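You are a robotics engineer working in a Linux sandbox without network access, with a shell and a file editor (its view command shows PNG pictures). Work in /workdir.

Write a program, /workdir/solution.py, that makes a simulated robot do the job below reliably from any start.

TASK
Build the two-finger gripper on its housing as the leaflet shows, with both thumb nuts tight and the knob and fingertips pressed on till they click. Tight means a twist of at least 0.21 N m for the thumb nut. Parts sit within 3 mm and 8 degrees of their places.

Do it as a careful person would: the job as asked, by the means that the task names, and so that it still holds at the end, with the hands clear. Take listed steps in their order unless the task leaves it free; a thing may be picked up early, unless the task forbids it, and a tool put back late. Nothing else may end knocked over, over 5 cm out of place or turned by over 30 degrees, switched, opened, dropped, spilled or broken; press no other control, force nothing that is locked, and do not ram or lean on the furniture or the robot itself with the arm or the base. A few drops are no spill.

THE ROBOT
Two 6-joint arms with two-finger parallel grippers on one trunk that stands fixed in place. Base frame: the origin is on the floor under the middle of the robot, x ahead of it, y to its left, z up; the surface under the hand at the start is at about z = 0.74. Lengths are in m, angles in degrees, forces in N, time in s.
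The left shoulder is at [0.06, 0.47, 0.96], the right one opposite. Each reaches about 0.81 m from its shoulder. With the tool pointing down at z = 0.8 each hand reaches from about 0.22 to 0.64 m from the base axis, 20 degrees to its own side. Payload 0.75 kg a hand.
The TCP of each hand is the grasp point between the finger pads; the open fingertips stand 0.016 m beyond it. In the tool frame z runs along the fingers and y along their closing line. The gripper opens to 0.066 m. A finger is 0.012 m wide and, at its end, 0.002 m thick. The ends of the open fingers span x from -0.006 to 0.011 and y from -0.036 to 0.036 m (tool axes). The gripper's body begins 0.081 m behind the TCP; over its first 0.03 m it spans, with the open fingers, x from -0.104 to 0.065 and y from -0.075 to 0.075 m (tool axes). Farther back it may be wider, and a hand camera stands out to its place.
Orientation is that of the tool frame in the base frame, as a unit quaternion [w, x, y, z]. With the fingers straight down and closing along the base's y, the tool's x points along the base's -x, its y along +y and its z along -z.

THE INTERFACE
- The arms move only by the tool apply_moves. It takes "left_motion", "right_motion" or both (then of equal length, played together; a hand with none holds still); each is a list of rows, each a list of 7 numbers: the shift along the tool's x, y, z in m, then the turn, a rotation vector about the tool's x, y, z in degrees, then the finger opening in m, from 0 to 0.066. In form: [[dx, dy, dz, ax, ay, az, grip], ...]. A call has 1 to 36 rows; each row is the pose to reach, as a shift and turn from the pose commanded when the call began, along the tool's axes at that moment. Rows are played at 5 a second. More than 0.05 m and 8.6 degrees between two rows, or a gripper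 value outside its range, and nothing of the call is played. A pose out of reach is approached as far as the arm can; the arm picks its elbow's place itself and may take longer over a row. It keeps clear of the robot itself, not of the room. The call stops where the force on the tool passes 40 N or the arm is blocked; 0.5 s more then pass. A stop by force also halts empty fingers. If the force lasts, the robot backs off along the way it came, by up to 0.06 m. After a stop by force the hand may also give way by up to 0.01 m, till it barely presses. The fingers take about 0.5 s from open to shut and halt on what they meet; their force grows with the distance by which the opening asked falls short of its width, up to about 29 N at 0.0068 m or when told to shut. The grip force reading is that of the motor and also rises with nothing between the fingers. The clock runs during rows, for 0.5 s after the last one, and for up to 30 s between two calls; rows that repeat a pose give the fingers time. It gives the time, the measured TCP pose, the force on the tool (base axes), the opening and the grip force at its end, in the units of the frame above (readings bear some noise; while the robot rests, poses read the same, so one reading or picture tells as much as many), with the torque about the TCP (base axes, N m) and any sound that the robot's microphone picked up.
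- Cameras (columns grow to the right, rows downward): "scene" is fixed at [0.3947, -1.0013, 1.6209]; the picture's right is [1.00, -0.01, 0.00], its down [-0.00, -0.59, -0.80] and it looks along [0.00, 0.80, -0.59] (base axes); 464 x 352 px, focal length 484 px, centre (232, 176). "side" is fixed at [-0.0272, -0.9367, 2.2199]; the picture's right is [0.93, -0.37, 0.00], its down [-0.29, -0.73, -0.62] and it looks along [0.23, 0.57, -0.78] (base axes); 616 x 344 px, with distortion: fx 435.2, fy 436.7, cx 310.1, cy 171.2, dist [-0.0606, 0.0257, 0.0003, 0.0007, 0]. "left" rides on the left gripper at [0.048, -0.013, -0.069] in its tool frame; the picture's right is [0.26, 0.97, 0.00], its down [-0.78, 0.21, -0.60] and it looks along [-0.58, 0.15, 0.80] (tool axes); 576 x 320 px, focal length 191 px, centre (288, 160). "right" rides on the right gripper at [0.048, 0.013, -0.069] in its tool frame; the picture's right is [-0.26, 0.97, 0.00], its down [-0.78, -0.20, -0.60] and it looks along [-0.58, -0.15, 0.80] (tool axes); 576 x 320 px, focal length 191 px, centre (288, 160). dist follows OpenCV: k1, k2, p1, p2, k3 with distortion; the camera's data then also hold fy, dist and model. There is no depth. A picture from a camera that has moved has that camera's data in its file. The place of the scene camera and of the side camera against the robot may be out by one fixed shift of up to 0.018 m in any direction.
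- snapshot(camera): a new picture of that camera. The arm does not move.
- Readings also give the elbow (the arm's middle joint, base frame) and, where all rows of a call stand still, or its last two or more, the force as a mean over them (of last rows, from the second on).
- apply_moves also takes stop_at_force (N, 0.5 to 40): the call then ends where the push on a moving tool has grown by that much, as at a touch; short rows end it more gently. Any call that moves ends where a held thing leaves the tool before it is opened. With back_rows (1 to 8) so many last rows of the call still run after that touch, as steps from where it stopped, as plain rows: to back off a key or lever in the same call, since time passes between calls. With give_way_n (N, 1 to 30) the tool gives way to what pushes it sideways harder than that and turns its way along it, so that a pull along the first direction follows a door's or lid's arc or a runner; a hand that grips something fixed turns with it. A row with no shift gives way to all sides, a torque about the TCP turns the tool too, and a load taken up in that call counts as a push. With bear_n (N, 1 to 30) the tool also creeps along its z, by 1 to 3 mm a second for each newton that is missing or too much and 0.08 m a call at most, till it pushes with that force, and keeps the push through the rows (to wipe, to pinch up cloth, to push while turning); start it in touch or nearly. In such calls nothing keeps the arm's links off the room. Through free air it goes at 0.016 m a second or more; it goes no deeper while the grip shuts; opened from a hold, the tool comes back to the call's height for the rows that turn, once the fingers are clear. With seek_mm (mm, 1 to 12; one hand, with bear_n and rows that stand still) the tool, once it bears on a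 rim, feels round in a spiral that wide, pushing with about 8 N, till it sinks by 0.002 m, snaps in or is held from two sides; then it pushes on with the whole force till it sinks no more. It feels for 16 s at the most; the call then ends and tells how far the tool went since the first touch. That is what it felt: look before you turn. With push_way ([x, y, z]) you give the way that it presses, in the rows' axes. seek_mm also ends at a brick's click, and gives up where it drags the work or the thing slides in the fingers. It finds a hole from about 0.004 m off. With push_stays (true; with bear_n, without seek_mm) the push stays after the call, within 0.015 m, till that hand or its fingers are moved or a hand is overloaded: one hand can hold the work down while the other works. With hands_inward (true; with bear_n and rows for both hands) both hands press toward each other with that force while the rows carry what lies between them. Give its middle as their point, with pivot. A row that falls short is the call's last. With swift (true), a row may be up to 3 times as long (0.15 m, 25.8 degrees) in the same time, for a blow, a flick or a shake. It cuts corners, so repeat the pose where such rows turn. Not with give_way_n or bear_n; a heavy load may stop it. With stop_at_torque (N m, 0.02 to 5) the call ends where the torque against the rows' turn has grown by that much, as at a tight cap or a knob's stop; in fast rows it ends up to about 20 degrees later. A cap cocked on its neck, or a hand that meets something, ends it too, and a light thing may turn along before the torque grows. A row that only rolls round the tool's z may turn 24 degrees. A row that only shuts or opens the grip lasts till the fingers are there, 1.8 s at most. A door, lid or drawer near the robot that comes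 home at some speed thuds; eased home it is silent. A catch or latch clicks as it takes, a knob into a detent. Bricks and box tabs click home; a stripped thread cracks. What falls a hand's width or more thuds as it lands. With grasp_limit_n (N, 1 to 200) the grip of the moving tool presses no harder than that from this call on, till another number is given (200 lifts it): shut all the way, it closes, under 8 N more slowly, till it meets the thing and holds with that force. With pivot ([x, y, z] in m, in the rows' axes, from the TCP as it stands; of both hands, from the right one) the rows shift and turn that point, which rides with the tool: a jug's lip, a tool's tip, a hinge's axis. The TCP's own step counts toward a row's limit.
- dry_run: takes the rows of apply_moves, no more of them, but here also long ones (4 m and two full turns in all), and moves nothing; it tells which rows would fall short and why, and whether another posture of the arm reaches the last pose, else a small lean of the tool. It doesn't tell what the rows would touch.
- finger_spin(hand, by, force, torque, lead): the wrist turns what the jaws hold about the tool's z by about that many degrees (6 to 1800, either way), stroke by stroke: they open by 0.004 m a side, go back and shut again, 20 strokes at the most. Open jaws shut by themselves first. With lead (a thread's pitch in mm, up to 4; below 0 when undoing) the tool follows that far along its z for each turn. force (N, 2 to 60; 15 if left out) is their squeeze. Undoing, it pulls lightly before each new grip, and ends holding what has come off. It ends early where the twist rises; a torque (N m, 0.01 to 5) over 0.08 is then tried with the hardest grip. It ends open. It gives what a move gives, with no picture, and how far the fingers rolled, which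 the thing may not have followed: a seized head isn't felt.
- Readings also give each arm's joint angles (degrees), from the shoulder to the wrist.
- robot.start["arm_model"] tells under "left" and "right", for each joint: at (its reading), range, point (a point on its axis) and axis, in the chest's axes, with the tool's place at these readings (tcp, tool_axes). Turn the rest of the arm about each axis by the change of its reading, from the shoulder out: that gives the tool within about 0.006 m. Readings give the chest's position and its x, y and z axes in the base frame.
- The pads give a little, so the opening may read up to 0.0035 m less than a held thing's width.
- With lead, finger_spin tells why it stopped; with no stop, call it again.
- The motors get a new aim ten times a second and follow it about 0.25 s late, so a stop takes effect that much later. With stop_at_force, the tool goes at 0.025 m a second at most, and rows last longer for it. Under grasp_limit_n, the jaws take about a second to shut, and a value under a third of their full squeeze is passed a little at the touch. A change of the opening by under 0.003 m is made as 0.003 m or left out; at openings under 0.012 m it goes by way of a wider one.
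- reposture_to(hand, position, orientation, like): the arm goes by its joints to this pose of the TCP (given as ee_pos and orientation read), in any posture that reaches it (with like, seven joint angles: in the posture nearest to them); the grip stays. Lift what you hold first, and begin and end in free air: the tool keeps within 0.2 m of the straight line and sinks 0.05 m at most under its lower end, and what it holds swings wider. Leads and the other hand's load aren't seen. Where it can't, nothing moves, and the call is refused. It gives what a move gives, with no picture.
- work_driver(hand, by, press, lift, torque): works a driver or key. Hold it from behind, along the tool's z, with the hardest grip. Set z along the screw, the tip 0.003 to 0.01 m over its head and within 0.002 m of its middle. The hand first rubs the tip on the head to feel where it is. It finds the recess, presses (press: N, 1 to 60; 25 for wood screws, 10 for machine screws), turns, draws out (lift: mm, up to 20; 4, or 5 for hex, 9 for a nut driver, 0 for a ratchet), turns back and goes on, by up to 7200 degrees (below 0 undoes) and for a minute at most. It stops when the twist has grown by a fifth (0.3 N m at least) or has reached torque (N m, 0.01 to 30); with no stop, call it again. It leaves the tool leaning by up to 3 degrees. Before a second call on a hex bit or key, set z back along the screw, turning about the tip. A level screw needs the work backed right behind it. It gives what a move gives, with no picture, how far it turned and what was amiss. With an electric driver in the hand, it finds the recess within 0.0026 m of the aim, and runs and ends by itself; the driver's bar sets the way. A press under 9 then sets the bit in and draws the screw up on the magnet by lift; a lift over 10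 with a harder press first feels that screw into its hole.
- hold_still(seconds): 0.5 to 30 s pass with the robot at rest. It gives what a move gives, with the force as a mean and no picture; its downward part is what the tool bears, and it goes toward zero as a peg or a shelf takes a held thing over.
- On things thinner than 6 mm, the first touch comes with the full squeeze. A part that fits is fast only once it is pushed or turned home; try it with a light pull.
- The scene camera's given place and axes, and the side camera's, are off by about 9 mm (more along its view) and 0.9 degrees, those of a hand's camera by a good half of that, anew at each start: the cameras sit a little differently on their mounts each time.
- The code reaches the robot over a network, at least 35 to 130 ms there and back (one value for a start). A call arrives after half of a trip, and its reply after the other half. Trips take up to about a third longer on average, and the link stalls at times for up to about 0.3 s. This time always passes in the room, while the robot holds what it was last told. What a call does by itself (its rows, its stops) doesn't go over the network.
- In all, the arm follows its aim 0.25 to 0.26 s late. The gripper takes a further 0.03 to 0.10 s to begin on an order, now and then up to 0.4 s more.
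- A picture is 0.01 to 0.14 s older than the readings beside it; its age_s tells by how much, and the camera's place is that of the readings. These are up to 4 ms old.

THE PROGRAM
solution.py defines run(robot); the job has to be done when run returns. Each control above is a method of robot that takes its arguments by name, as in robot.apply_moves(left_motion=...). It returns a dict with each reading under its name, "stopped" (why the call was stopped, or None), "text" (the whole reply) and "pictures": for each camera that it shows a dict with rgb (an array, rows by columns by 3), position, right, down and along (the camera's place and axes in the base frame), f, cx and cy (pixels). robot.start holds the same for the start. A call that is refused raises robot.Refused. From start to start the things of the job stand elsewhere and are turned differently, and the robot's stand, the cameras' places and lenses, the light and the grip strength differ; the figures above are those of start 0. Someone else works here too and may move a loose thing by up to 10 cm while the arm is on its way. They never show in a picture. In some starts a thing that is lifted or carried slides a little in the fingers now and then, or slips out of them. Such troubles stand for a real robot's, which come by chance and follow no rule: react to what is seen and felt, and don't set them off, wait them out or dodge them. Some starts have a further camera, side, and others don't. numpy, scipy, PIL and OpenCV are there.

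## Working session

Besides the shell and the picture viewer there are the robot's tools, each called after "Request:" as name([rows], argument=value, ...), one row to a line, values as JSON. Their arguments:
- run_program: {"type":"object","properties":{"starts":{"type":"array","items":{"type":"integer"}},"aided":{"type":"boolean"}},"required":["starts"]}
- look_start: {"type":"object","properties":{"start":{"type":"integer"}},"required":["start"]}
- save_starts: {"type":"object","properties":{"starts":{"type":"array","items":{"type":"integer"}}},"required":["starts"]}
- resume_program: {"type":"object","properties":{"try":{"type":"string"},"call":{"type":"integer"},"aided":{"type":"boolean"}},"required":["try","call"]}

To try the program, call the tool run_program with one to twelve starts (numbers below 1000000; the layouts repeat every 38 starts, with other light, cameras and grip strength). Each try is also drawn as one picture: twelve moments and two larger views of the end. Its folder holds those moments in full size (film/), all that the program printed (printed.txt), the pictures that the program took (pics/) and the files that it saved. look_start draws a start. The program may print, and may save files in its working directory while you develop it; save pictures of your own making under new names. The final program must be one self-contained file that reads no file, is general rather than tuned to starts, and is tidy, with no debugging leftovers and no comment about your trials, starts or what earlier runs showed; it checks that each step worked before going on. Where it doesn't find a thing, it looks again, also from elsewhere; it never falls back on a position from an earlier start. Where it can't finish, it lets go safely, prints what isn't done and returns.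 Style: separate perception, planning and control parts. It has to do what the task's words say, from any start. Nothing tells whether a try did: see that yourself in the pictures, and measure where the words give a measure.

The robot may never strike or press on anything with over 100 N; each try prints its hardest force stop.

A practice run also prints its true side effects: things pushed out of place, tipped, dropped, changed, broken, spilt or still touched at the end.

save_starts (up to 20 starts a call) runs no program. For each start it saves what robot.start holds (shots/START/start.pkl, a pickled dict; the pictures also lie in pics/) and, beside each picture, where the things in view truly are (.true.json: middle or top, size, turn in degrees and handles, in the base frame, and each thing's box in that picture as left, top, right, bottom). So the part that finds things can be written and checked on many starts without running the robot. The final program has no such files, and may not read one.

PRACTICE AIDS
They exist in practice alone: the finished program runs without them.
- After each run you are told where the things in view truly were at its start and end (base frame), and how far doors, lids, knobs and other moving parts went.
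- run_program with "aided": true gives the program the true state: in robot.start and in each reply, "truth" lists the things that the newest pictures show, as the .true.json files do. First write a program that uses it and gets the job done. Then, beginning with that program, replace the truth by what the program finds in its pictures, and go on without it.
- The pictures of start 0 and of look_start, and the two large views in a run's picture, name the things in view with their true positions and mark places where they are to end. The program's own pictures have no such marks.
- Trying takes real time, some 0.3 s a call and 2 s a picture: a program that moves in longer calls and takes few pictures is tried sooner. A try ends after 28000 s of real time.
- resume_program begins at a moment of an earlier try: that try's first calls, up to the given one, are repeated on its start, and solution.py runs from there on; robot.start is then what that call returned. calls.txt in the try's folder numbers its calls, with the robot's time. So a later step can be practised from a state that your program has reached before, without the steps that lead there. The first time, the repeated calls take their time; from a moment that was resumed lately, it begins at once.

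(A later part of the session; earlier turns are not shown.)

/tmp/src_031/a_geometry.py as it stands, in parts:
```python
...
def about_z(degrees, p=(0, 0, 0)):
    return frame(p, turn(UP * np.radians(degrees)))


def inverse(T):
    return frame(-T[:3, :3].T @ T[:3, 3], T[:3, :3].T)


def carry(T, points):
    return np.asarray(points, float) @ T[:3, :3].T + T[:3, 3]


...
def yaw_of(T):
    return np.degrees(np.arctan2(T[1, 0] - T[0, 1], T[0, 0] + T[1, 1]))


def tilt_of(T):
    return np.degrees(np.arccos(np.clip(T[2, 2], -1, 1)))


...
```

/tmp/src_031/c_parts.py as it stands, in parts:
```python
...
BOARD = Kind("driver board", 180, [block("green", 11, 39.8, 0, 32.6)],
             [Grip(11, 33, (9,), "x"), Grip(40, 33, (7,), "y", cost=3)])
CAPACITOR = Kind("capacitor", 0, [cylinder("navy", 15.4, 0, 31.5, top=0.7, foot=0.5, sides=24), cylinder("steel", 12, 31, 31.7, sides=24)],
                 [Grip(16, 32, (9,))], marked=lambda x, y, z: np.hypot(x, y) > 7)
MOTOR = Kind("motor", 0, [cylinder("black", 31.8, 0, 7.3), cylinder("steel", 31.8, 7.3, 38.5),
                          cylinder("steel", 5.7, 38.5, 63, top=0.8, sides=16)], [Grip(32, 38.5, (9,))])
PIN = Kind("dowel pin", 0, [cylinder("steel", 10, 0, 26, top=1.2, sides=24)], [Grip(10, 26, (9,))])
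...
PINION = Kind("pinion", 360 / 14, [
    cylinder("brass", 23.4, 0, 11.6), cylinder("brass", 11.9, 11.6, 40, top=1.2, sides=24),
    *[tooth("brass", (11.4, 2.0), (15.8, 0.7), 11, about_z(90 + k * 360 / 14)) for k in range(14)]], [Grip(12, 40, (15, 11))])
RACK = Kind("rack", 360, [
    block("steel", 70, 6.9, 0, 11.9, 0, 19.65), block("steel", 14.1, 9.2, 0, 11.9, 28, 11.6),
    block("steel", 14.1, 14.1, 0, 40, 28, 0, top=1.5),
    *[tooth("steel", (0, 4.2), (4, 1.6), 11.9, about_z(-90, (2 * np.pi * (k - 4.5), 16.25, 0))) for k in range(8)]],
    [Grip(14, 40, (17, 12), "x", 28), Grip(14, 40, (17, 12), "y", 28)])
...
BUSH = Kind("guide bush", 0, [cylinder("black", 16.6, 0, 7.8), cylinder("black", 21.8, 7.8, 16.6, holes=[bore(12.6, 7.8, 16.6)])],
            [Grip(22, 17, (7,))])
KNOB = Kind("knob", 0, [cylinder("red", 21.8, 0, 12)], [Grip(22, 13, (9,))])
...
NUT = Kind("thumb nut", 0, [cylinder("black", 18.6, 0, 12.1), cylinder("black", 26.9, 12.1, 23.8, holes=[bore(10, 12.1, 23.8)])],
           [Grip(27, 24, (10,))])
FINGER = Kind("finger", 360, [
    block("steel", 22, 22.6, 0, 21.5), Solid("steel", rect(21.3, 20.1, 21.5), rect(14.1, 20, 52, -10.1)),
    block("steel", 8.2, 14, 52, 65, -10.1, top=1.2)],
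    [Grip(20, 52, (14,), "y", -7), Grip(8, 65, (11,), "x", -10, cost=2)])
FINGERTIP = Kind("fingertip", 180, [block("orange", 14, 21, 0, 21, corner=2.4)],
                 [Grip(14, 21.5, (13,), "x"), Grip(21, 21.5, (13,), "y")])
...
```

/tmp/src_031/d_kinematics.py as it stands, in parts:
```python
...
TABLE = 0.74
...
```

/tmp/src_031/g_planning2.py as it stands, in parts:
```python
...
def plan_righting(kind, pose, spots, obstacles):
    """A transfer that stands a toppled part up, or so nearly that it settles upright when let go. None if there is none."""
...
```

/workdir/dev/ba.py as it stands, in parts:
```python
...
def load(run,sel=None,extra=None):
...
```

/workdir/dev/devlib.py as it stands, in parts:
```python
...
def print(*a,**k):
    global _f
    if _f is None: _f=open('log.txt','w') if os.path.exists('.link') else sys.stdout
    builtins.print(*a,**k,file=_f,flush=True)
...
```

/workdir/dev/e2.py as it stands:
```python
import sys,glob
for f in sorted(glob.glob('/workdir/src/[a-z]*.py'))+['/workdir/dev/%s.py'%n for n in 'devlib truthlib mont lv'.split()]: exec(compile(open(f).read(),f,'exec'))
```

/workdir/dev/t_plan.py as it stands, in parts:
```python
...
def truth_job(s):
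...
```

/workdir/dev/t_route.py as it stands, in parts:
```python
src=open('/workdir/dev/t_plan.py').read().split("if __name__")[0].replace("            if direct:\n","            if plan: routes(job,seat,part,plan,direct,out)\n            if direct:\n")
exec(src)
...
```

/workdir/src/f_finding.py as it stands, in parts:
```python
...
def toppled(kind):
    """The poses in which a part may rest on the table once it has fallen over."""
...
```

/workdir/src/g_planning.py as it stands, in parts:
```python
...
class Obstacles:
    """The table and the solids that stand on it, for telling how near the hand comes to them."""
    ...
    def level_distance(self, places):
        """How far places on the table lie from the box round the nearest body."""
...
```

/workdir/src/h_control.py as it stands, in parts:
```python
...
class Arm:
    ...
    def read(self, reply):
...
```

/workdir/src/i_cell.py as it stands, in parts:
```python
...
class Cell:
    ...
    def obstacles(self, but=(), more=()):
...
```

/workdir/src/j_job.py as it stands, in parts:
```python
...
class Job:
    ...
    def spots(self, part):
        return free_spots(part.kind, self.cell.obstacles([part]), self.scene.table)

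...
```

```bash
cd /workdir && cat src/e_vision.py | sed -n 150,429p
```

```text
    def __init__(self, kind, slot):
        self.kind, self.shape, self.slot = kind, kind.shape, slot
        self.parent, self.local, self.lost = None, np.eye(4), True
        self.least, self.rim, self.clicked, self.shaken, self.searches = FAIR, 0.0, False, False, 0

    def gone(self):
        return self.lost or isinstance(self.parent, Thing) and self.parent.gone()

    def was_seen(self):
        return self.pose()[2, 3] > TABLE / 2

    def middle(self):
        return carry(self.pose(), self.shape.middle)

    def pose(self, view=None):
        if self.parent is None:
            return self.local
        return (view.tool if view and view.arm is self.parent else self.parent.pose()) @ self.local


class Fit:
    """How well a thing's edges agreed with a picture."""

    def __init__(self, seen=0.0, quality=0.0):
        self.seen, self.quality = seen, quality


class Scene:
    """Keeps the things' poses and the arms' calibration, with their joint covariance."""

    SCALES = ((40, 18.0), (24, 10.0), (14, 5.0), (7, 2.5), (4, 1.2), (3, 0.8))
    JOINT_DOUBT = np.radians([1.2, 1.0, 1.0, 2.5, 1.5, 2.5])
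    JOINT_DRIFT = np.radians([0.01, 0.02, 0.03, 0.04, 0.04, 0.03])
    JOINT_FLEX = np.radians([0.07, 0.12, 0.16, 0.18, 0.2, 0.14])

    def __init__(self, arms):
        self.arms, self.things = arms, []
        self.fixtures, self.table = [(PLATFORM, frame(TABLE * UP))], None
        self.slots = {arm: np.arange(18).reshape(3, 6) + 18 * k for k, arm in enumerate(arms)}
        self.P = np.diag(np.tile(np.r_[self.JOINT_DOUBT, self.JOINT_FLEX, spread(4.5, 0.6)], len(arms)) ** 2)
        self.last_posture = {arm: arm.q.copy() for arm in arms}

    def add(self, kind):
        """A new thing, lost until it is given a pose."""
        self.things.append(Thing(kind, np.arange(6) + len(self.P)))
        self.P = np.pad(self.P, (0, 6))
        return self.things[-1]

    def standing(self, but=()):
        """Shapes and poses of the things that no hand holds."""
        return [(t.shape, t.pose()) for t in self.things if not t.gone() and t not in but and t.parent not in self.arms]

    def put(self, thing, parent, local, doubt):
        """Sets a thing's pose anew."""
        thing.parent, thing.local, thing.lost = parent, local, False
        self.P[thing.slot], self.P[:, thing.slot] = 0, 0
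        self.loosen(thing, doubt)

    def loosen(self, thing, doubt, about=None):
        """Allows for a thing having moved. The doubt may be given in another frame, placed in that of its parent."""
        about = frame(thing.local[:3, 3]) if about is None else about
        M = twist_map(about[:3, :3], about[:3, 3], thing.local[:3, 3]) * doubt
        self.P[np.ix_(thing.slot, thing.slot)] += M @ M.T

    def hand_over(self, thing, parent):
        """Gives a thing another parent where it stands."""
        pose, base = thing.pose(), parent.pose() if parent else np.eye(4)
        F = np.eye(len(self.P))
        F[thing.slot] = twist_map(base[:3, :3].T, 0 * UP, 0 * UP) @ (self.motion(thing, pose[:3, 3]) - self.motion(parent, pose[:3, 3]))
        self.P = F @ self.P @ F.T
        thing.parent, thing.local = parent, inverse(base) @ pose

    def with_load(self, thing):
        """A thing's shape together with that of the parts that it carries."""
        load = [solid.moved(t.local) for t in self.things if t.parent is thing for solid in t.shape.solids]
        return Shape(*thing.shape.solids, *load) if load else thing.shape

    def motion(self, body, centre, view=None):
        """The twist of a thing or an arm's tool about centre for each entry of the state."""
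        M = np.zeros((6, len(self.P)))
        if isinstance(body, Thing):
            M = self.motion(body.parent, centre, view)
            pose = body.pose(view)
            M[:, body.slot] = twist_map(pose[:3, :3] @ body.local[:3, :3].T, pose[:3, 3], centre)
        elif body is not None:
            q = view.q if view and view.arm is body else body.q
            M[:, self.slots[body][:2].ravel()] = np.tile(jacobian(body.side, q + body.offsets, centre), 2)
        return M

    def shift(self, x):
        for arm, (bias, flex, mount) in self.slots.items():
            arm.offsets, arm.flex = arm.offsets + np.degrees(x[bias] + x[flex]), arm.flex + np.degrees(x[flex])
            arm.mount = twisted(arm.mount, x[mount], arm.mount[:3, 3])
        for thing in self.things:
            thing.local = twisted(thing.local, x[thing.slot], thing.local[:3, 3])

    def _correct(self, A, error, doubt):
        gain = self.P @ A.T @ np.linalg.inv(A @ self.P @ A.T + np.diag(doubt ** 2))
        self.shift(gain @ error)
        self.P = self.P - gain @ A @ self.P
        self.P = (self.P + self.P.T) / 2

    def sight(self, thing, pose, view):
        """Stands a thing on the table where a view shows it, as unsure of that as of the camera's pose."""
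        yaw = 4 if thing.kind.period or 45 < tilt_of(pose) < 135 else 0.01
        self.put(thing, None, pose, spread([30, 30, 0.05], [0.02, 0.02, 3 * yaw]))
        self.align(thing, pose, view, spread(2, yaw))

    def align(self, thing, pose, view, doubt):
        """Takes in that a view shows a thing at that place on the table, and turned that way."""
        centre, level = thing.pose()[:3, 3], [0, 1, 5]
        A = self.motion(thing, centre) - self.motion(view.arm, centre, view)
        self._correct(A[level], twist_between(thing.pose(), pose, centre)[level], doubt[level])

    def bodies(self, view, but=None):
        return [(t.shape, t.pose(view)) for t in self.things if t is not but and not t.gone()] + view.jaws()

    def _model(self, view, targets):
        """For the targets' twists against the camera: their poses, Jacobian and what the state leaves unexplained."""
        poses = [target.pose(view) if isinstance(target, Thing) else view.jaws()[target][1] for target in targets]
        shapes = [target.shape if isinstance(target, Thing) else view.jaws()[target][0] for target in targets]
        A, wobble, noise, centres = [], [], np.zeros((6 * len(targets),) * 2), []
        for k, (target, shape, pose) in enumerate(zip(targets, shapes, poses)):
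            body = target if isinstance(target, Thing) else view.arm
            centre = carry(pose, shape.middle)
            camera = self.motion(view.arm, centre, view)
            camera[:, self.slots[view.arm][2]] = twist_map(view.tool[:3, :3], view.eye, centre)
            A.append(self.motion(body, centre, view) - camera)
            rides = body is view.arm or body.parent is view.arm
            wobble.append(twist_map(np.eye(3), view.tool[:3, 3], centre) * spread(0.12, 0.04) * (not rides))
            distance, ray = np.linalg.norm(centre - view.eye), unit(centre - view.eye)
            blur = 0.25 * distance / view.focal + 0.05 * MM
            block = np.diag(np.repeat([blur, blur / shape.radius], 3) ** 2)
            block[:3, :3] += np.outer(ray, ray) * (1.2 * blur * distance / shape.radius) ** 2
            noise[6 * k:6 * k + 6, 6 * k:6 * k + 6] = block
            centres.append(centre)
        wobble = np.vstack(wobble)
        return shapes, poses, centres, np.vstack(A), noise + wobble @ wobble.T

    def _fit(self, view, targets):
        """Fits the targets from coarse to fine; moves the state and returns what it takes to finish or undo that."""
        moved, extra = np.zeros(len(self.P)), np.zeros((len(targets), 6))
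        fits, probes = [Fit() for _ in targets], [None] * len(targets)
        scales = None
        while scales is None or scales:
            view.refresh()
            shapes, poses, centres, A, noise = self._model(view, targets)
            S = A @ self.P @ A.T + noise
            if scales is None:
                doubts = [view.focal * np.sqrt(np.trace(S[6 * k:6 * k + 3, 6 * k:6 * k + 3]) / 3 + np.trace(
                    S[6 * k + 3:6 * k + 6, 6 * k + 3:6 * k + 6]) * shapes[k].radius ** 2 / 12) / np.linalg.norm(c - view.eye)
                    for k, c in enumerate(centres)]
                scales = [s for s in self.SCALES if s[1] <= max(1.6 * max(doubts), 1.3)] + [self.SCALES[-1]]
            reach, sigma = scales.pop(0)
            rates = []
            for k, target in enumerate(targets):
                pose, probes[k] = twisted(poses[k], extra[k], centres[k]), None
                if sigma <= max(2.5 * doubts[k], 2.5):
                    others = [b for b in self.bodies(view, target) if b[0] is not shapes[k] or isinstance(target, Thing)]
                    chosen = visible_samples(view, shapes[k], pose, others)
                    if len(chosen) >= 6:
                        probes[k] = Probe(view, shapes[k], pose, chosen[::2] if sigma > 2 and len(chosen) > 150 else chosen, reach)
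                rates.append(probes[k] and probes[k].rates(centres[k]))
            prior, r = np.linalg.inv(S), extra.copy()
            for _ in range(6):
                H, b = prior.copy(), -prior @ A @ moved
                for k, (probe, J) in enumerate(zip(probes, rates)):
                    if probe:
                        found, weight = probe.match(J @ (r[k] - extra[k]), sigma)
                        fits[k] = Fit(probe.weights.sum(), weight.sum() / probe.weights.sum())
                        weighted = J.T * (weight * 0.35 / sigma ** 2)
                        H[6 * k:6 * k + 6, 6 * k:6 * k + 6] += weighted @ J
                        b[6 * k:6 * k + 6] += weighted @ (found + J @ extra[k])
                    else:
                        fits[k] = Fit()
                r = np.linalg.solve(H, b).reshape(-1, 6)
            pull = prior @ (r.ravel() + A @ moved)
            step = self.P @ A.T @ pull - moved
            self.shift(step)
            moved, extra = moved + step, (noise @ pull).reshape(-1, 6)
        gain = self.P @ A.T
        return fits, self.P - gain @ (prior - prior @ np.linalg.solve(H, prior)) @ gain.T

    def state(self):
        return ([(a.offsets, a.flex, a.mount) for a in self.arms], [(t.parent, t.local, t.lost) for t in self.things],
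                self.P.copy(), dict(self.last_posture))

    def restore(self, state):
        for arm, calibration in zip(self.arms, state[0]):
            arm.offsets, arm.flex, arm.mount = calibration
        for thing, (parent, local, lost) in zip(self.things, state[1]):
            thing.parent, thing.local, thing.lost = parent, local, lost
        self.P, self.last_posture = state[2].copy(), dict(state[3])

    def in_view(self, view, within):
        near = [t for t in self.things if not t.gone() and t.parent not in [a for a in self.arms if a is not view.arm]]
        middles = [carry(t.pose(view), t.shape.middle) for t in near]
        return [t for t, m in zip(near, middles) if np.linalg.norm(m - view.eye) < within + 2 * t.shape.radius
                and view.contains(view.project(m), -view.focal * t.shape.radius / np.linalg.norm(m - view.eye))]

    def follow(self, arm, q):
        """Lets what was learnt of an arm's flex in one posture fade on the way to another."""
        if q is self.last_posture[arm]:
            return
        travel = np.abs(q - self.last_posture[arm]).sum() + 1
        self.last_posture[arm] = q
        keep, (bias, flex, _) = np.exp(-travel / 50), self.slots[arm]
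        arm.offsets, arm.flex = arm.offsets - (1 - keep) * arm.flex, keep * arm.flex
        self.P[flex] *= keep
        self.P[:, flex] *= keep
        self.P[flex, flex] += (1 - keep ** 2) * self.JOINT_FLEX ** 2
        self.P[bias, bias] += self.JOINT_DRIFT ** 2 * travel / 60

    def trial(self, view, thing, local, doubt, about=None):
        """How a thing would fit a view if it began at another pose with more doubt, and the pose that it would end at."""
        before = self.state()
        thing.local = local
        self.loosen(thing, doubt, about)
        fit, local = self._fit(view, [0, 1, thing])[0][2], thing.local
        self.restore(before)
        view.refresh()
        return fit, local

    def track(self, view, part):
        """Follows a held part that has slid along the pads or swung between them, the more readily if it was shaken."""
        down = -view.tool[2, :3] * [1, 0, 1]
        pads = frame(PAD, turn([0, np.arctan2(down[0], down[2]), 0]))
        sinking, swinging = spread([0, 0, 2.5], 0), spread([1, 0.1, 2.5], [0.7, 6, 0.7])
        steady, local = self.trial(view, part, part.local, sinking, pads)
        if steady.seen < 10:
            return
        if steady.quality > part.least and abs((local - part.local)[:3, 3] @ down) > 1.2 * MM:
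            note('  SANK %.1f' % ((local - part.local)[:3, 3] @ down * 1e3)) #D
            self.loosen(part, sinking, pads)
        margin, caution, greed = (0.07, 0.35, 0.08) if part.shaken else (0.1, 1, 0)
        best, part.shaken = (steady.quality + margin, None), False
        for drop, swing in [(d, s) for d in (0, 5, -5, 10, -10) for s in (0, 14, -14, 28, -28)]:
            if best[0] > 0.78:
                break
            fit, slid = self.trial(view, part, twisted(local, np.r_[drop * MM * down, 0, np.radians(swing), 0], PAD), swinging, pads)
            twist, shown = twist_between(local, slid, PAD), fit.seen / steady.seen
            score = (fit.quality * min(shown / 0.7, 1) + greed * np.log(np.clip(shown, 0.5, 2))
                     - caution * (0.004 * np.linalg.norm(twist[:3]) / MM + 0.15 * abs(twist[4])))
            if score > best[0] and fit.quality > part.least:
                best = score, slid
        if best[1] is not None:
            note('  SLID %.2f %.2f' % (steady.quality, best[0]), mmdeg(twist_between(part.local, best[1], PAD))) #D
            part.local = best[1]
            self.loosen(part, swinging / 2, pads)

    def catch(self, view, thing):
        """Widens the doubt about a thing, and about the arm, where a view shows it farther off than expected."""
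        doubt = spread([2.5, 2.5, 0], [0, 0, 2 if thing.kind.period else 0])
        steady = self.trial(view, thing, thing.local, 0 * doubt)[0]
        if steady.seen and steady.quality < SURE:
            before, flex = self.state(), self.slots[view.arm][1]
            self.P[flex, flex] += (2 * self.JOINT_FLEX) ** 2
            self.loosen(thing, doubt)
            if self.trial(view, thing, thing.local, 0 * doubt)[0].quality < max(steady.quality + 0.08, thing.least):
                self.restore(before)
            else: #D
                note('  CAUGHT', thing.kind.name, '%.2f' % steady.quality) #D

    def observe(self, view, things=None):
        """Takes a picture in. Things that don't fit it are left as they were. Returns the fit of each."""
        self.follow(view.arm, view.q)
        view.refresh()
        targets = [0, 1] + list(self.in_view(view, 0.28) if things is None else things)
        before, results = self.state(), {}
        while targets:
            fits, P = self._fit(view, targets)
            results.update(zip(targets, fits))
            good = [t for t, fit in zip(targets, fits) if fit.quality >= getattr(t, "least", FAIR) or not fit.seen]
            if len(good) == len(targets):
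                self.P = (P + P.T) / 2
                break
            self.restore(before)
            targets = [t for t in good if results[t].seen]
        view.refresh()
        return results
```

```bash
cd /workdir && grep -l -E "slipped out" runs/0[0-3]*/log.txt | while read f; do echo "$f: $(grep -E 'slipped out' $f | sort | uniq -c | tr '\n' ';' | cut -c1-200)"; done; cat dev/e4.py | head -60
```

```text
runs/027_start8/log.txt:       1 SETBACK the motor slipped out of the fingers;
runs/030_start12/log.txt:       1 SETBACK the motor slipped out of the fingers;      1 SETBACK the rack slipped out of the fingers;
runs/030_start16/log.txt:       1 SETBACK the motor slipped out of the fingers;      1 SETBACK the rack guide slipped out of the fingers;
runs/030_start24/log.txt:       1 SETBACK the motor slipped out of the fingers;
runs/031_start26/log.txt:       1 SETBACK the cover slipped out of the fingers;
runs/031_start40/log.txt:       1 SETBACK the rack guide slipped out of the fingers;
runs/031_start6/log.txt:       1 SETBACK the cover slipped out of the fingers;
exec(open('/workdir/dev/e2.py').read())
exec(open('/workdir/dev/hooks.py').read())
TK['fingertip']=FINGERTIP
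class FakeRobot: pass
def job_at(run,done):
    return revive(FakeRobot(),[c for c in pickle.load(open('/workdir/runs/%s/check.pkl'%run,'rb')) if c['done']==done][0])
def plan_map(bodies,extra=(),S=1100):
    im=np.full((int(.7*S),int(1.3*S),3),235,np.uint8); px=lambda p:np.c_[(0.65-p[:,1])*S,(0.8-p[:,0])*S].round().astype(np.int32)
    for sh,T in bodies:
        for so in sh.solids: cv2.polylines(im,[cv2.convexHull(px(carry(T,so.corners)))],True,(0,0,0),1)
    for side in SHOULDERS: cv2.circle(im,tuple(px(SHOULDERS[side][None])[0].tolist()),int(.592*S),(0,150,0),1)
    for p in extra:
        for u in px(np.array(p).reshape(-1,3)): cv2.circle(im,tuple(u.tolist()),1,(255,0,0),-1)
    return im
```

```bash
cd /workdir && cat > dev/t_right.py <<'EOF'
exec(open('/workdir/dev/e4.py').read())
import sys
def cases():
    for s in range(12):
        run='033_start%d'%s
        try: cks=pickle.load(open('runs/%s/check.pkl'%run,'rb'))
        except Exception as e: continue
        yield run,cks
for run,cks in cases():
    print(run,len(cks),[l.strip()[:70] for l in open('runs/%s/log.txt'%run) if 'RESULT' in l])
EOF
python3 dev/t_right.py; sed -n 1,80p dev/hooks.py | cut -c1-220; cat dev/t_plan.py | cut -c1-200 | head -40
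```

```text
033_start0 2 ["RESULT driver board FAILED the driver board can't be reached", "RESULT capacitor FAILED the capacitor can't be reached", 'RESULT guide bush no tipping pose']
033_start1 2 ["RESULT dowel pin FAILED the dowel pin can't be reached", 'RESULT fingertip no tipping pose', 'RESULT pinion ok [ 508.27 -218.96  760.  ] tilt 0']
033_start2 2 ['RESULT knob ok [376.37  -4.58 746.  ] tilt 0', 'RESULT finger no tipping pose', 'RESULT thumb nut ok [370.1  124.06 751.9 ] tilt 0']
033_start3 3 ['RESULT rack ok [ 543.33 -171.2   760.  ] tilt 0', "RESULT motor FAILED the motor can't be reached", "RESULT washer FAILED the washer can't be reached"]
033_start4 2 ["RESULT capacitor FAILED the capacitor can't be reached", 'RESULT guide bush no tipping pose', 'RESULT driver board ok [381.3  140.51 756.3 ] tilt 0']
033_start5 3 ['RESULT fingertip FAILED <<run_path>.Seat object at 0x7f55b9b356d0>', 'RESULT pinion ok [383.39 -30.93 760.  ] tilt 0', "RESULT dowel pin FAILED the dowel pin can't be reached"]
033_start6 3 ['RESULT finger FAILED <<run_path>.Seat object at 0x7faf6099a3c0>', "RESULT thumb nut FAILED the thumb nut can't be reached", 'RESULT knob ok [ 464.22 -102.51  746.  ] tilt 0']
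033_start7 3 ['RESULT motor ok [ 319.62 -196.51  771.5 ] tilt 0', 'RESULT washer ok [ 299.8  -120.41  741.95] tilt 0', 'RESULT rack ok [458.87  70.59 760.  ] tilt 0']
033_start8 2 ['RESULT guide bush ok [ 340.49 -139.52  748.3 ] tilt 0', 'RESULT driver board no tipping pose', "RESULT capacitor FAILED the capacitor can't be reached"]
033_start9 2 ['RESULT pinion ok [ 359.33 -109.68  760.  ] tilt 0', 'RESULT dowel pin no tipping pose', 'RESULT fingertip FAILED <<run_path>.Seat object at 0x7f0ffd4016d0>']
033_start10 3 ['RESULT thumb nut ok [440.01 -58.47 751.9 ] tilt 0', 'RESULT knob ok [266.28 -78.71 746.  ] tilt 0', 'RESULT finger FAILED <<run_path>.Seat object at 0x7f6a7c0ba3c0>']
033_start11 3 ["RESULT washer FAILED the washer can't be reached", 'RESULT rack ok [ 462.57 -214.94  760.  ] tilt 0', 'RESULT motor ok [300.42 139.47 771.5 ] tilt 0']
LOG=[]; CALLS=[0]; CHECK=[]; _nf=None
def note(*a):
    global _nf
    if _nf is None: _nf=open('log.txt','w') if os.path.exists('.link') else sys.stdout
    builtins.print(*a,file=_nf,flush=True)
def sound(r): return ' '.join(l for l in r['text'].split('\n') if not l.startswith(('time','left_','right_','chest','left joints','right joints','stops so far'))).replace('; the commanded pose is now the measured one',''
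def record(cell,v,fits=None,T0=None):
    LOG.append(dict(tag=sys._getframe(2).f_code.co_name+'/'+sys._getframe(3).f_code.co_name,side=v.arm.side,call=CALLS[0],f=v.focal,T=v.T.copy(),tool=v.tool.copy(),q=v.q,g=v.opening,read=v.read_pose,reply={k:x for k,x in
        jpg=cv2.imencode('.webp',v.rgb,[cv2.IMWRITE_WEBP_QUALITY,101])[1],things=[(t.kind.name,t.pose(v),isinstance(t.parent,Arm)) for t in cell.scene.things if not t.gone()]))
    with open('log.pks','ab') as f: pickle.dump(LOG[-1],f)
    LOG[-1]=None
    if fits: note('  see #%d'%(len(LOG)-1),mmdeg(twist_between(T0,v.T,T0[:3,3]))[:3] if T0 is not None else '',' '.join('%s %.2f'%(t.kind.name[:8],f.quality) for t,f in fits.items() if f.seen>5 and isinstance(t,Thing) an
LASTPIC=[None]; BEGAN=time.time(); LIMIT=5000
class Counting:
    def __init__(s,r): s._r=r; s.start=r.start; s.Refused=r.Refused
    def __getattr__(s,n):
        f=getattr(s._r,n)
        def g(**k):
            if time.time()-BEGAN>LIMIT: raise TimeoutError('watchdog')
            CALLS[0]+=1; r=f(**k)
            if n=='snapshot': LASTPIC[0]=dict(r['pictures'][k['camera']],truth=r.get('truth'))
            elif 'heard' in r['text'] or r['stopped']: note('    [call %d] %s'%(CALLS[0],sound(r)[:160]))
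            return r
        return g
def checkpoint(job):
    c=job.cell; sc=c.scene; ix=lambda p:None if p is None else p.side if isinstance(p,Arm) else sc.things.index(p)
    CHECK.append(dict(call=CALLS[0],done=len(job.done),placed={SEATS.index(s):ix(t) for s,t in job.placed.items()},parked=[a.side for a in c.parked],doubted=[ix(t) for t in c.doubted],P=sc.P.copy(),table=sc.table,leaf=sc
        things=[(ix(t.parent),{k:v for k,v in vars(t).items() if k not in('kind','shape','parent')}) for t in sc.things],
        arms={s:({k:v for k,v in vars(a).items() if k not in('robot','slack','reply')},a.slack.x.copy(),a.slack.P.copy(),sc.last_posture[a],{k:v for k,v in a.reply.items() if k!='pictures'}) for s,a in c.arms.items()},st
    pickle.dump(CHECK,open('check.pkl','wb')); note('CHECKPOINT',len(job.done),'call',CALLS[0])
START=[None]
def revive(robot,ck):
    robot.start=ck['start']; job=Job(Cell(robot)); c=job.cell; sc=c.scene; CALLS[0]=ck['call']
    ob=lambda i:None if i is None else c.arms[i] if isinstance(i,str) else sc.things[i]
    for t,(p,d) in zip(sc.things,ck['things']): t.parent=ob(p); vars(t).update(d)
    for s,(d,x,P,lp,rep) in ck['arms'].items(): a=c.arms[s]; vars(a).update(d); a.slack.x,a.slack.P,sc.last_posture[a],a.reply=x,P,lp,rep
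    sc.P,sc.table=ck['P'],ck['table']; sc.fixtures[1:]=[(LEAFLET,ck['leaf'])]; c.surveyed=True; c.parked={ob(s) for s in ck['parked']}; c.doubted={ob(i) for i in ck['doubted']}
    job.done=SEATS[:ck['done']]; job.placed={SEATS[k]:ob(i) for k,i in ck['placed'].items()}
    return job
RESUME=None; STOP=None
def run(robot):
    robot=Counting(robot); t0=time.time()
    if RESUME: job=revive(robot,[c for c in pickle.load(open('/workdir/runs/%s/check.pkl'%RESUME[0],'rb')) if c['done']==RESUME[1]][0])
    else: job=Job(Cell(robot))
    START[0]=dict(robot.start,pictures={s:dict(p,rgb=None) for s,p in robot.start['pictures'].items()}); pickle.dump(START[0],open('start.pkl','wb'))
    if STOP: del SEATS[STOP:]
    try: job.build()
    except Exception as e:
        import traceback; note(traceback.format_exc()); builtins.print('FAILED at',len(job.done),repr(e))
    try: job.withdraw()
    except Exception: import traceback; note(traceback.format_exc())
    note('END',len(job.done),'real %.0f s, cpu %.0f s'%(time.time()-t0,time.process_time()))
exec(open('/workdir/dev/e4.py').read())
note=lambda *a:None
POOL=np.array([t['centre'][:2] for s in range(28) for t in truth(s) if t['name'] in ('gripper finger','guide bush','pinion','toothed rack')])
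def truth_job(s):
    rng=np.random.default_rng(s); s%=100
    job=job_at('026_start4',0); sc=job.scene; T=truth(s); sc.fixtures[1:]=[(LEAFLET,frame([0.68,0,TABLE]))]
    for t in sc.things:
        if t.kind is not WASHER: t.lost=True
    W=[np.array(t['centre']) for t in T if t['name']=='thick washer']
    for t in T:
        k=TK[t['name']]
        if k is not WASHER:
            th=[x for x in sc.things if x.kind is k and x.lost][0]; sc.put(th,None,tpose(t),spread(0,0))
    W.sort(key=lambda w:-w[1]); d=unit(W[1]-W[0]); h=[x for x in sc.things if x.kind is HOLDER][0]
    sc.put(h,None,about_z(np.degrees(np.arctan2(d[1],d[0])),np.r_[(W[0]-d*0.0225)[:2],TABLE]),spread(0,0))
    for t in sc.things:
        if t.lost:
            ob=job.cell.obstacles()
            for k in rng.permutation(len(POOL)):
                if ob.level_distance(POOL[k:k+1])[0]>0.045: break
            sc.put(t,None,about_z(rng.uniform(0,360),np.r_[POOL[k],TABLE]),spread(0,0))
    return job
def simulate(job):
    c=job.cell; sc=c.scene; out=[]
    for seat in SEATS:
        for _ in range(8):
            parts=[t for t in sc.things if t.kind is seat.kind and not t.gone() and t not in job.placed.values()]
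            if not parts: out.append('NOPART '+seat.kind.name); break
            try:
                early=job.shut_in(seat)
                if early: out.append('E')
                part,plan,direct=(*early,False) if early else job.choose(seat,parts,seat.entry+16*MM)
            except Setback as e:
                out.append('DEAD:'+seat.kind.name); part=parts[0]; direct=True; plan=None
            if plan and (not direct and (early or plan.cost>5 or part.kind is not seat.kind) or plan.cost>12): out.append('%s%s %s%d%s%s c%.0f'%('' if direct else 'mv ',part.kind.name[-6:],plan.side[0
            if direct:
                sc.put(part,job.housing,seat.local,spread(0,0)); job.placed[seat]=part
                if seat.how=='screw':
                    st=plan_strokes(job.housing.pose()@frame(raised(seat.local,seat.release)[:3,3]),c.obstacles([part]))
                    out+=['NOSTROKES'] if st is None else ['N%s%d:%d'%(st.side[0],st.lean,np.ptp(st.headings))] if st.lean else []
```

```bash
cd /workdir && cat > dev/t_right.py <<'EOF'
src=open('/workdir/dev/t_plan.py').read()
exec(src[:src.index('def simulate')])
import collections
KS=[BOARD,PIN,RACK,CAPACITOR,FINGERTIP,FINGER,MOTOR,BUSH,PINION,NUT,KNOB]
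for k in KS: print(k.name,[(round(tilt_of(T)),round(yaw_of(inverse(T)))) for T in toppled(k)])
res=collections.defaultdict(list); t0=time.time()
for s in range(0,28,2):
    job=truth_job(s); sc=job.scene; c=job.cell; rng=np.random.default_rng(s)
    for kind in KS:
        part=[t for t in sc.things if t.kind is kind][0]; old=part.local
        if not toppled(kind): continue
        rest=toppled(kind)[rng.integers(len(toppled(kind)))]
        for _ in range(50):
            P=about_z(rng.uniform(0,360),np.r_[old[:2,3]+rng.normal(0,.015,2),TABLE])@rest
            if c.obstacles([part]).level_distance(carry(P,kind.shape.points)[:,:2]).min()>.002: break
        part.local=P
        plan=plan_righting(kind,P,job.spots(part),c.obstacles([part]))
        free=plan or plan_righting(kind,P,job.spots(part),Obstacles([]))
        res[kind.name].append('+' if plan else 'o' if free else '-')
        part.local=old
for k,v in res.items(): print('%14s'%k,''.join(v))
print(time.time()-t0)
EOF
python3 dev/t_right.py
```

```text
driver board [(90, 0), (90, -90)]
dowel pin [(90, 0)]
rack [(90, 0), (90, -90)]
capacitor [(90, 0)]
fingertip [(90, 0), (90, -90)]
finger [(112, 0), (92, -90), (83, -180), (92, 90)]
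motor [(90, 0)]
guide bush [(72, 0), (90, 0)]
pinion [(109, 0)]
thumb nut [(71, 0), (90, 0)]
knob [(90, 0)]
  driver board ++++o+-o++oo++
     dowel pin +o+-++-oo+o+o+
          rack +oo-o-++++--+-
     capacitor o+-o+o+o+oo-++
     fingertip +o++o++o+---++
        finger -o+oo+++o+-o++
         motor -o++o+-++ooo+-
    guide bush -o+-++o++-++++
        pinion -+-oo-oo-oo++o
     thumb nut ++--+--+++++++
          knob +----++-++o+o+
48.811233043670654
```

```bash
cd /workdir && for r in 027_start8 030_start12 030_start16 030_start24 031_start26 031_start40 031_start6; do echo == $r; grep -B5 -A4 -E 'slipped out' runs/$r/log.txt | grep -v -E '^--' | cut -c1-150; done
```

```text
== 027_start8
MOVE motor right lean 15 cant 0 0 w 0.032 cost 2.2 t 89
  see #44 [-0.13  0.13 -0.54] housing 0.70
  see #45 [ 0.01 -0.13 -0.12] housing 0.65
  closed 31.2 33.1 [-0.36  0.26  1.04  0.18 -0.11  0.33]
    [call 173] stopped in row 4 (right hand): the held thing left the tool
SETBACK the motor slipped out of the fingers
  find motor 86 e0.60 c0.83 [526.17 -71.57]
MOVE motor right lean 15 cant 0 0 w 0.032 cost 2.2 t 224
  see #50 [-0.34  0.   -1.34] housing 0.71
  see #51 [-0.03 -0.09  0.08] housing 0.67
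== 030_start12
  closed 31.0 33.0 [-0.38  0.01 -0.34 -0.15  0.15  0.22]
  see #46 [0.03 0.1  0.47] motor 0.73
  in hand [ 0.   -0.25  0.04 -0.24 -0.58 -0.04]
    [call 144] stopped in row 19 (right hand): the held thing left the tool
travel stopped stopped in row 19 (right hand): the held thing left the tool [1.6 1.1 3.5] 0.0
SETBACK the motor slipped out of the fingers
  find motor 78 e0.54 c0.84 [ 500.04 -407.08]
INSTALL motor right lean 0 cant 0 0 w 0.032 cost 0.5 t 220
  see #51 [-0.66 -0.25  0.06] 
  see #52 [-0.01 -0.2   0.07] 
INSTALL rack right lean 0 cant 0 0 w 0.014 cost 0.6 t 570
  see #108 [-0.9  -0.55  0.61] housing 0.83
  see #109 [-0.21 -0.17  0.29] housing 0.82
  closed 13.3 32.6 [ 0.69  0.32  0.28  0.18 -0.13  0.01]
    [call 454] stopped in row 4 (right hand): the held thing left the tool
SETBACK the rack slipped out of the fingers
  find rack 75 e0.48 c0.90 [ 337.56 -429.32]
INSTALL rack right lean 0 cant 0 0 w 0.014 cost 0.6 t 593
  see #114 [-0.51 -0.22 -0.05] housing 0.82
  see #115 [-0.02 -0.07  0.31] housing 0.82
== 030_start16
  closed 30.8 24.9 [-0.15  0.3   0.75 -0.02  0.33  0.1 ]
  see #46 [ 0.21 -0.03  0.1 ] motor 0.76
  in hand [ 0.4   0.18 -0.21  0.   -0.4  -0.02]
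    [call 151] stopped in row 8 (left hand): the held thing left the tool
travel stopped stopped in row 8 (left hand): the held thing left the tool [-5.   1.7 -1.3] 0.0
SETBACK the motor slipped out of the fingers
  find motor 59 e0.58 c0.83 [557.63 284.97]
INSTALL motor left lean 8 cant 0 0 w 0.032 cost 2.1 t 207
  see #51 [ 0.13 -0.03 -0.82] dowel pi 0.29
  see #52 [ 0.11  0.09 -0.32] 
INSTALL rack guide left lean 15 cant 0 0 w 0.056 cost 2.9 t 325
  see #69 [-0.23  0.24 -0.38] housing 0.74
  see #70 [-0.36  0.04 -0.34] housing 0.77
  closed 55.6 24.4 [ 0.36  0.23  0.44 -0.25 -0.21  0.45]
    [call 270] stopped in row 4 (left hand): the held thing left the tool
SETBACK the rack guide slipped out of the fingers
  find rack guide 216 e0.74 c0.98 [396.97 206.28]
INSTALL rack guide left lean 15 cant 0 0 w 0.056 cost 2.9 t 347
  see #75 [-0.21 -0.27  0.32] housing 0.73
  see #76 [-0.02 -0.04 -0.18] housing 0.77
== 030_start24
  closed 30.8 32.7 [-0.68  0.72 -0.48  0.21  0.   -0.07]
  see #68 [-0.1   0.03 -0.08] motor 0.70
  in hand [-0.11 -0.03  0.06 -0.05 -0.17  0.  ]
    [call 241] stopped in row 4 (right hand): the held thing left the tool
travel stopped stopped in row 4 (right hand): the held thing left the tool [-3.8  0.  -0.7] 0.0
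SETBACK the motor slipped out of the fingers
  find motor 83 e0.54 c0.86 [ 523.43 -427.23]
INSTALL motor right lean 8 cant 0 0 w 0.032 cost 1.0 t 331
  see #73 [-0.14 -0.4   0.07] 
  see #74 [-0.23 -0.06 -0.19] 
== 031_start26
  closed 55.4 31.7 [-0.83  0.67  0.11 -0.34  0.14  0.13]
  see #153 [0.1  0.13 0.04] cover 0.76
  in hand [ 0.25  0.1  -0.32  0.61 -0.25 -0.16]
    [call 703] stopped in row 4 (right hand): the held thing left the tool
travel stopped stopped in row 4 (right hand): the held thing left the tool [1.  1.8 0.3] 0.0
SETBACK the cover slipped out of the fingers
  find cover 256 e0.79 c0.94 [321.14  18.77] 23 e0.32 c0.28 [292.99  -5.03]
INSTALL cover right lean 15 cant 0 0 w 0.056 cost 6.4 t 968
  see #158 [ 0.06 -0.16  0.02] 
  see #159 [-0.12 -0.18  0.06] 
== 031_start40
  closed 55.4 32.2 [-0.42 -0.56  0.91  0.09 -0.17  0.2 ]
  see #74 [-0.01 -0.03  0.04] rack gui 0.81
  in hand [-0.06  0.06 -0.12  0.16 -0.28  0.17]
    [call 292] stopped in row 5 (right hand): the held thing left the tool
travel stopped stopped in row 5 (right hand): the held thing left the tool [-4.7 -5.9 -0.9] 0.0
SETBACK the rack guide slipped out of the fingers
  find rack guide 201 e0.75 c0.92 [365.71  37.21] 63 e0.20 c0.74 [366.88  41.19]
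INSTALL rack guide right lean 15 cant 0 0 w 0.056 cost 2.1 t 367
  see #79 [-0.06  0.11 -0.04] 
  see #80 [-0.08 -0.1  -0.05] 
== 031_start6
  closed 55.8 23.2 [ 0.04 -0.61  0.93 -0.06  0.11  0.06]
  see #123 [ 0.01 -0.05 -0.06] cover 0.76
  in hand [ 0.02  0.04 -0.08 -0.12 -0.19 -0.  ]
    [call 502] stopped in row 4 (left hand): the held thing left the tool
travel stopped stopped in row 4 (left hand): the held thing left the tool [1.7 0.1 0.7] 0.0
SETBACK the cover slipped out of the fingers
  find cover 259 e0.80 c0.92 [564.21 391.21] 15 e0.15 c0.43 [581.09 403.14]
INSTALL cover left lean 0 cant 0 0 w 0.056 cost 4.0 t 697
  see #128 [0.09 0.32 0.08] 
  see #129 [ 0.08 -0.2   0.13] 
```

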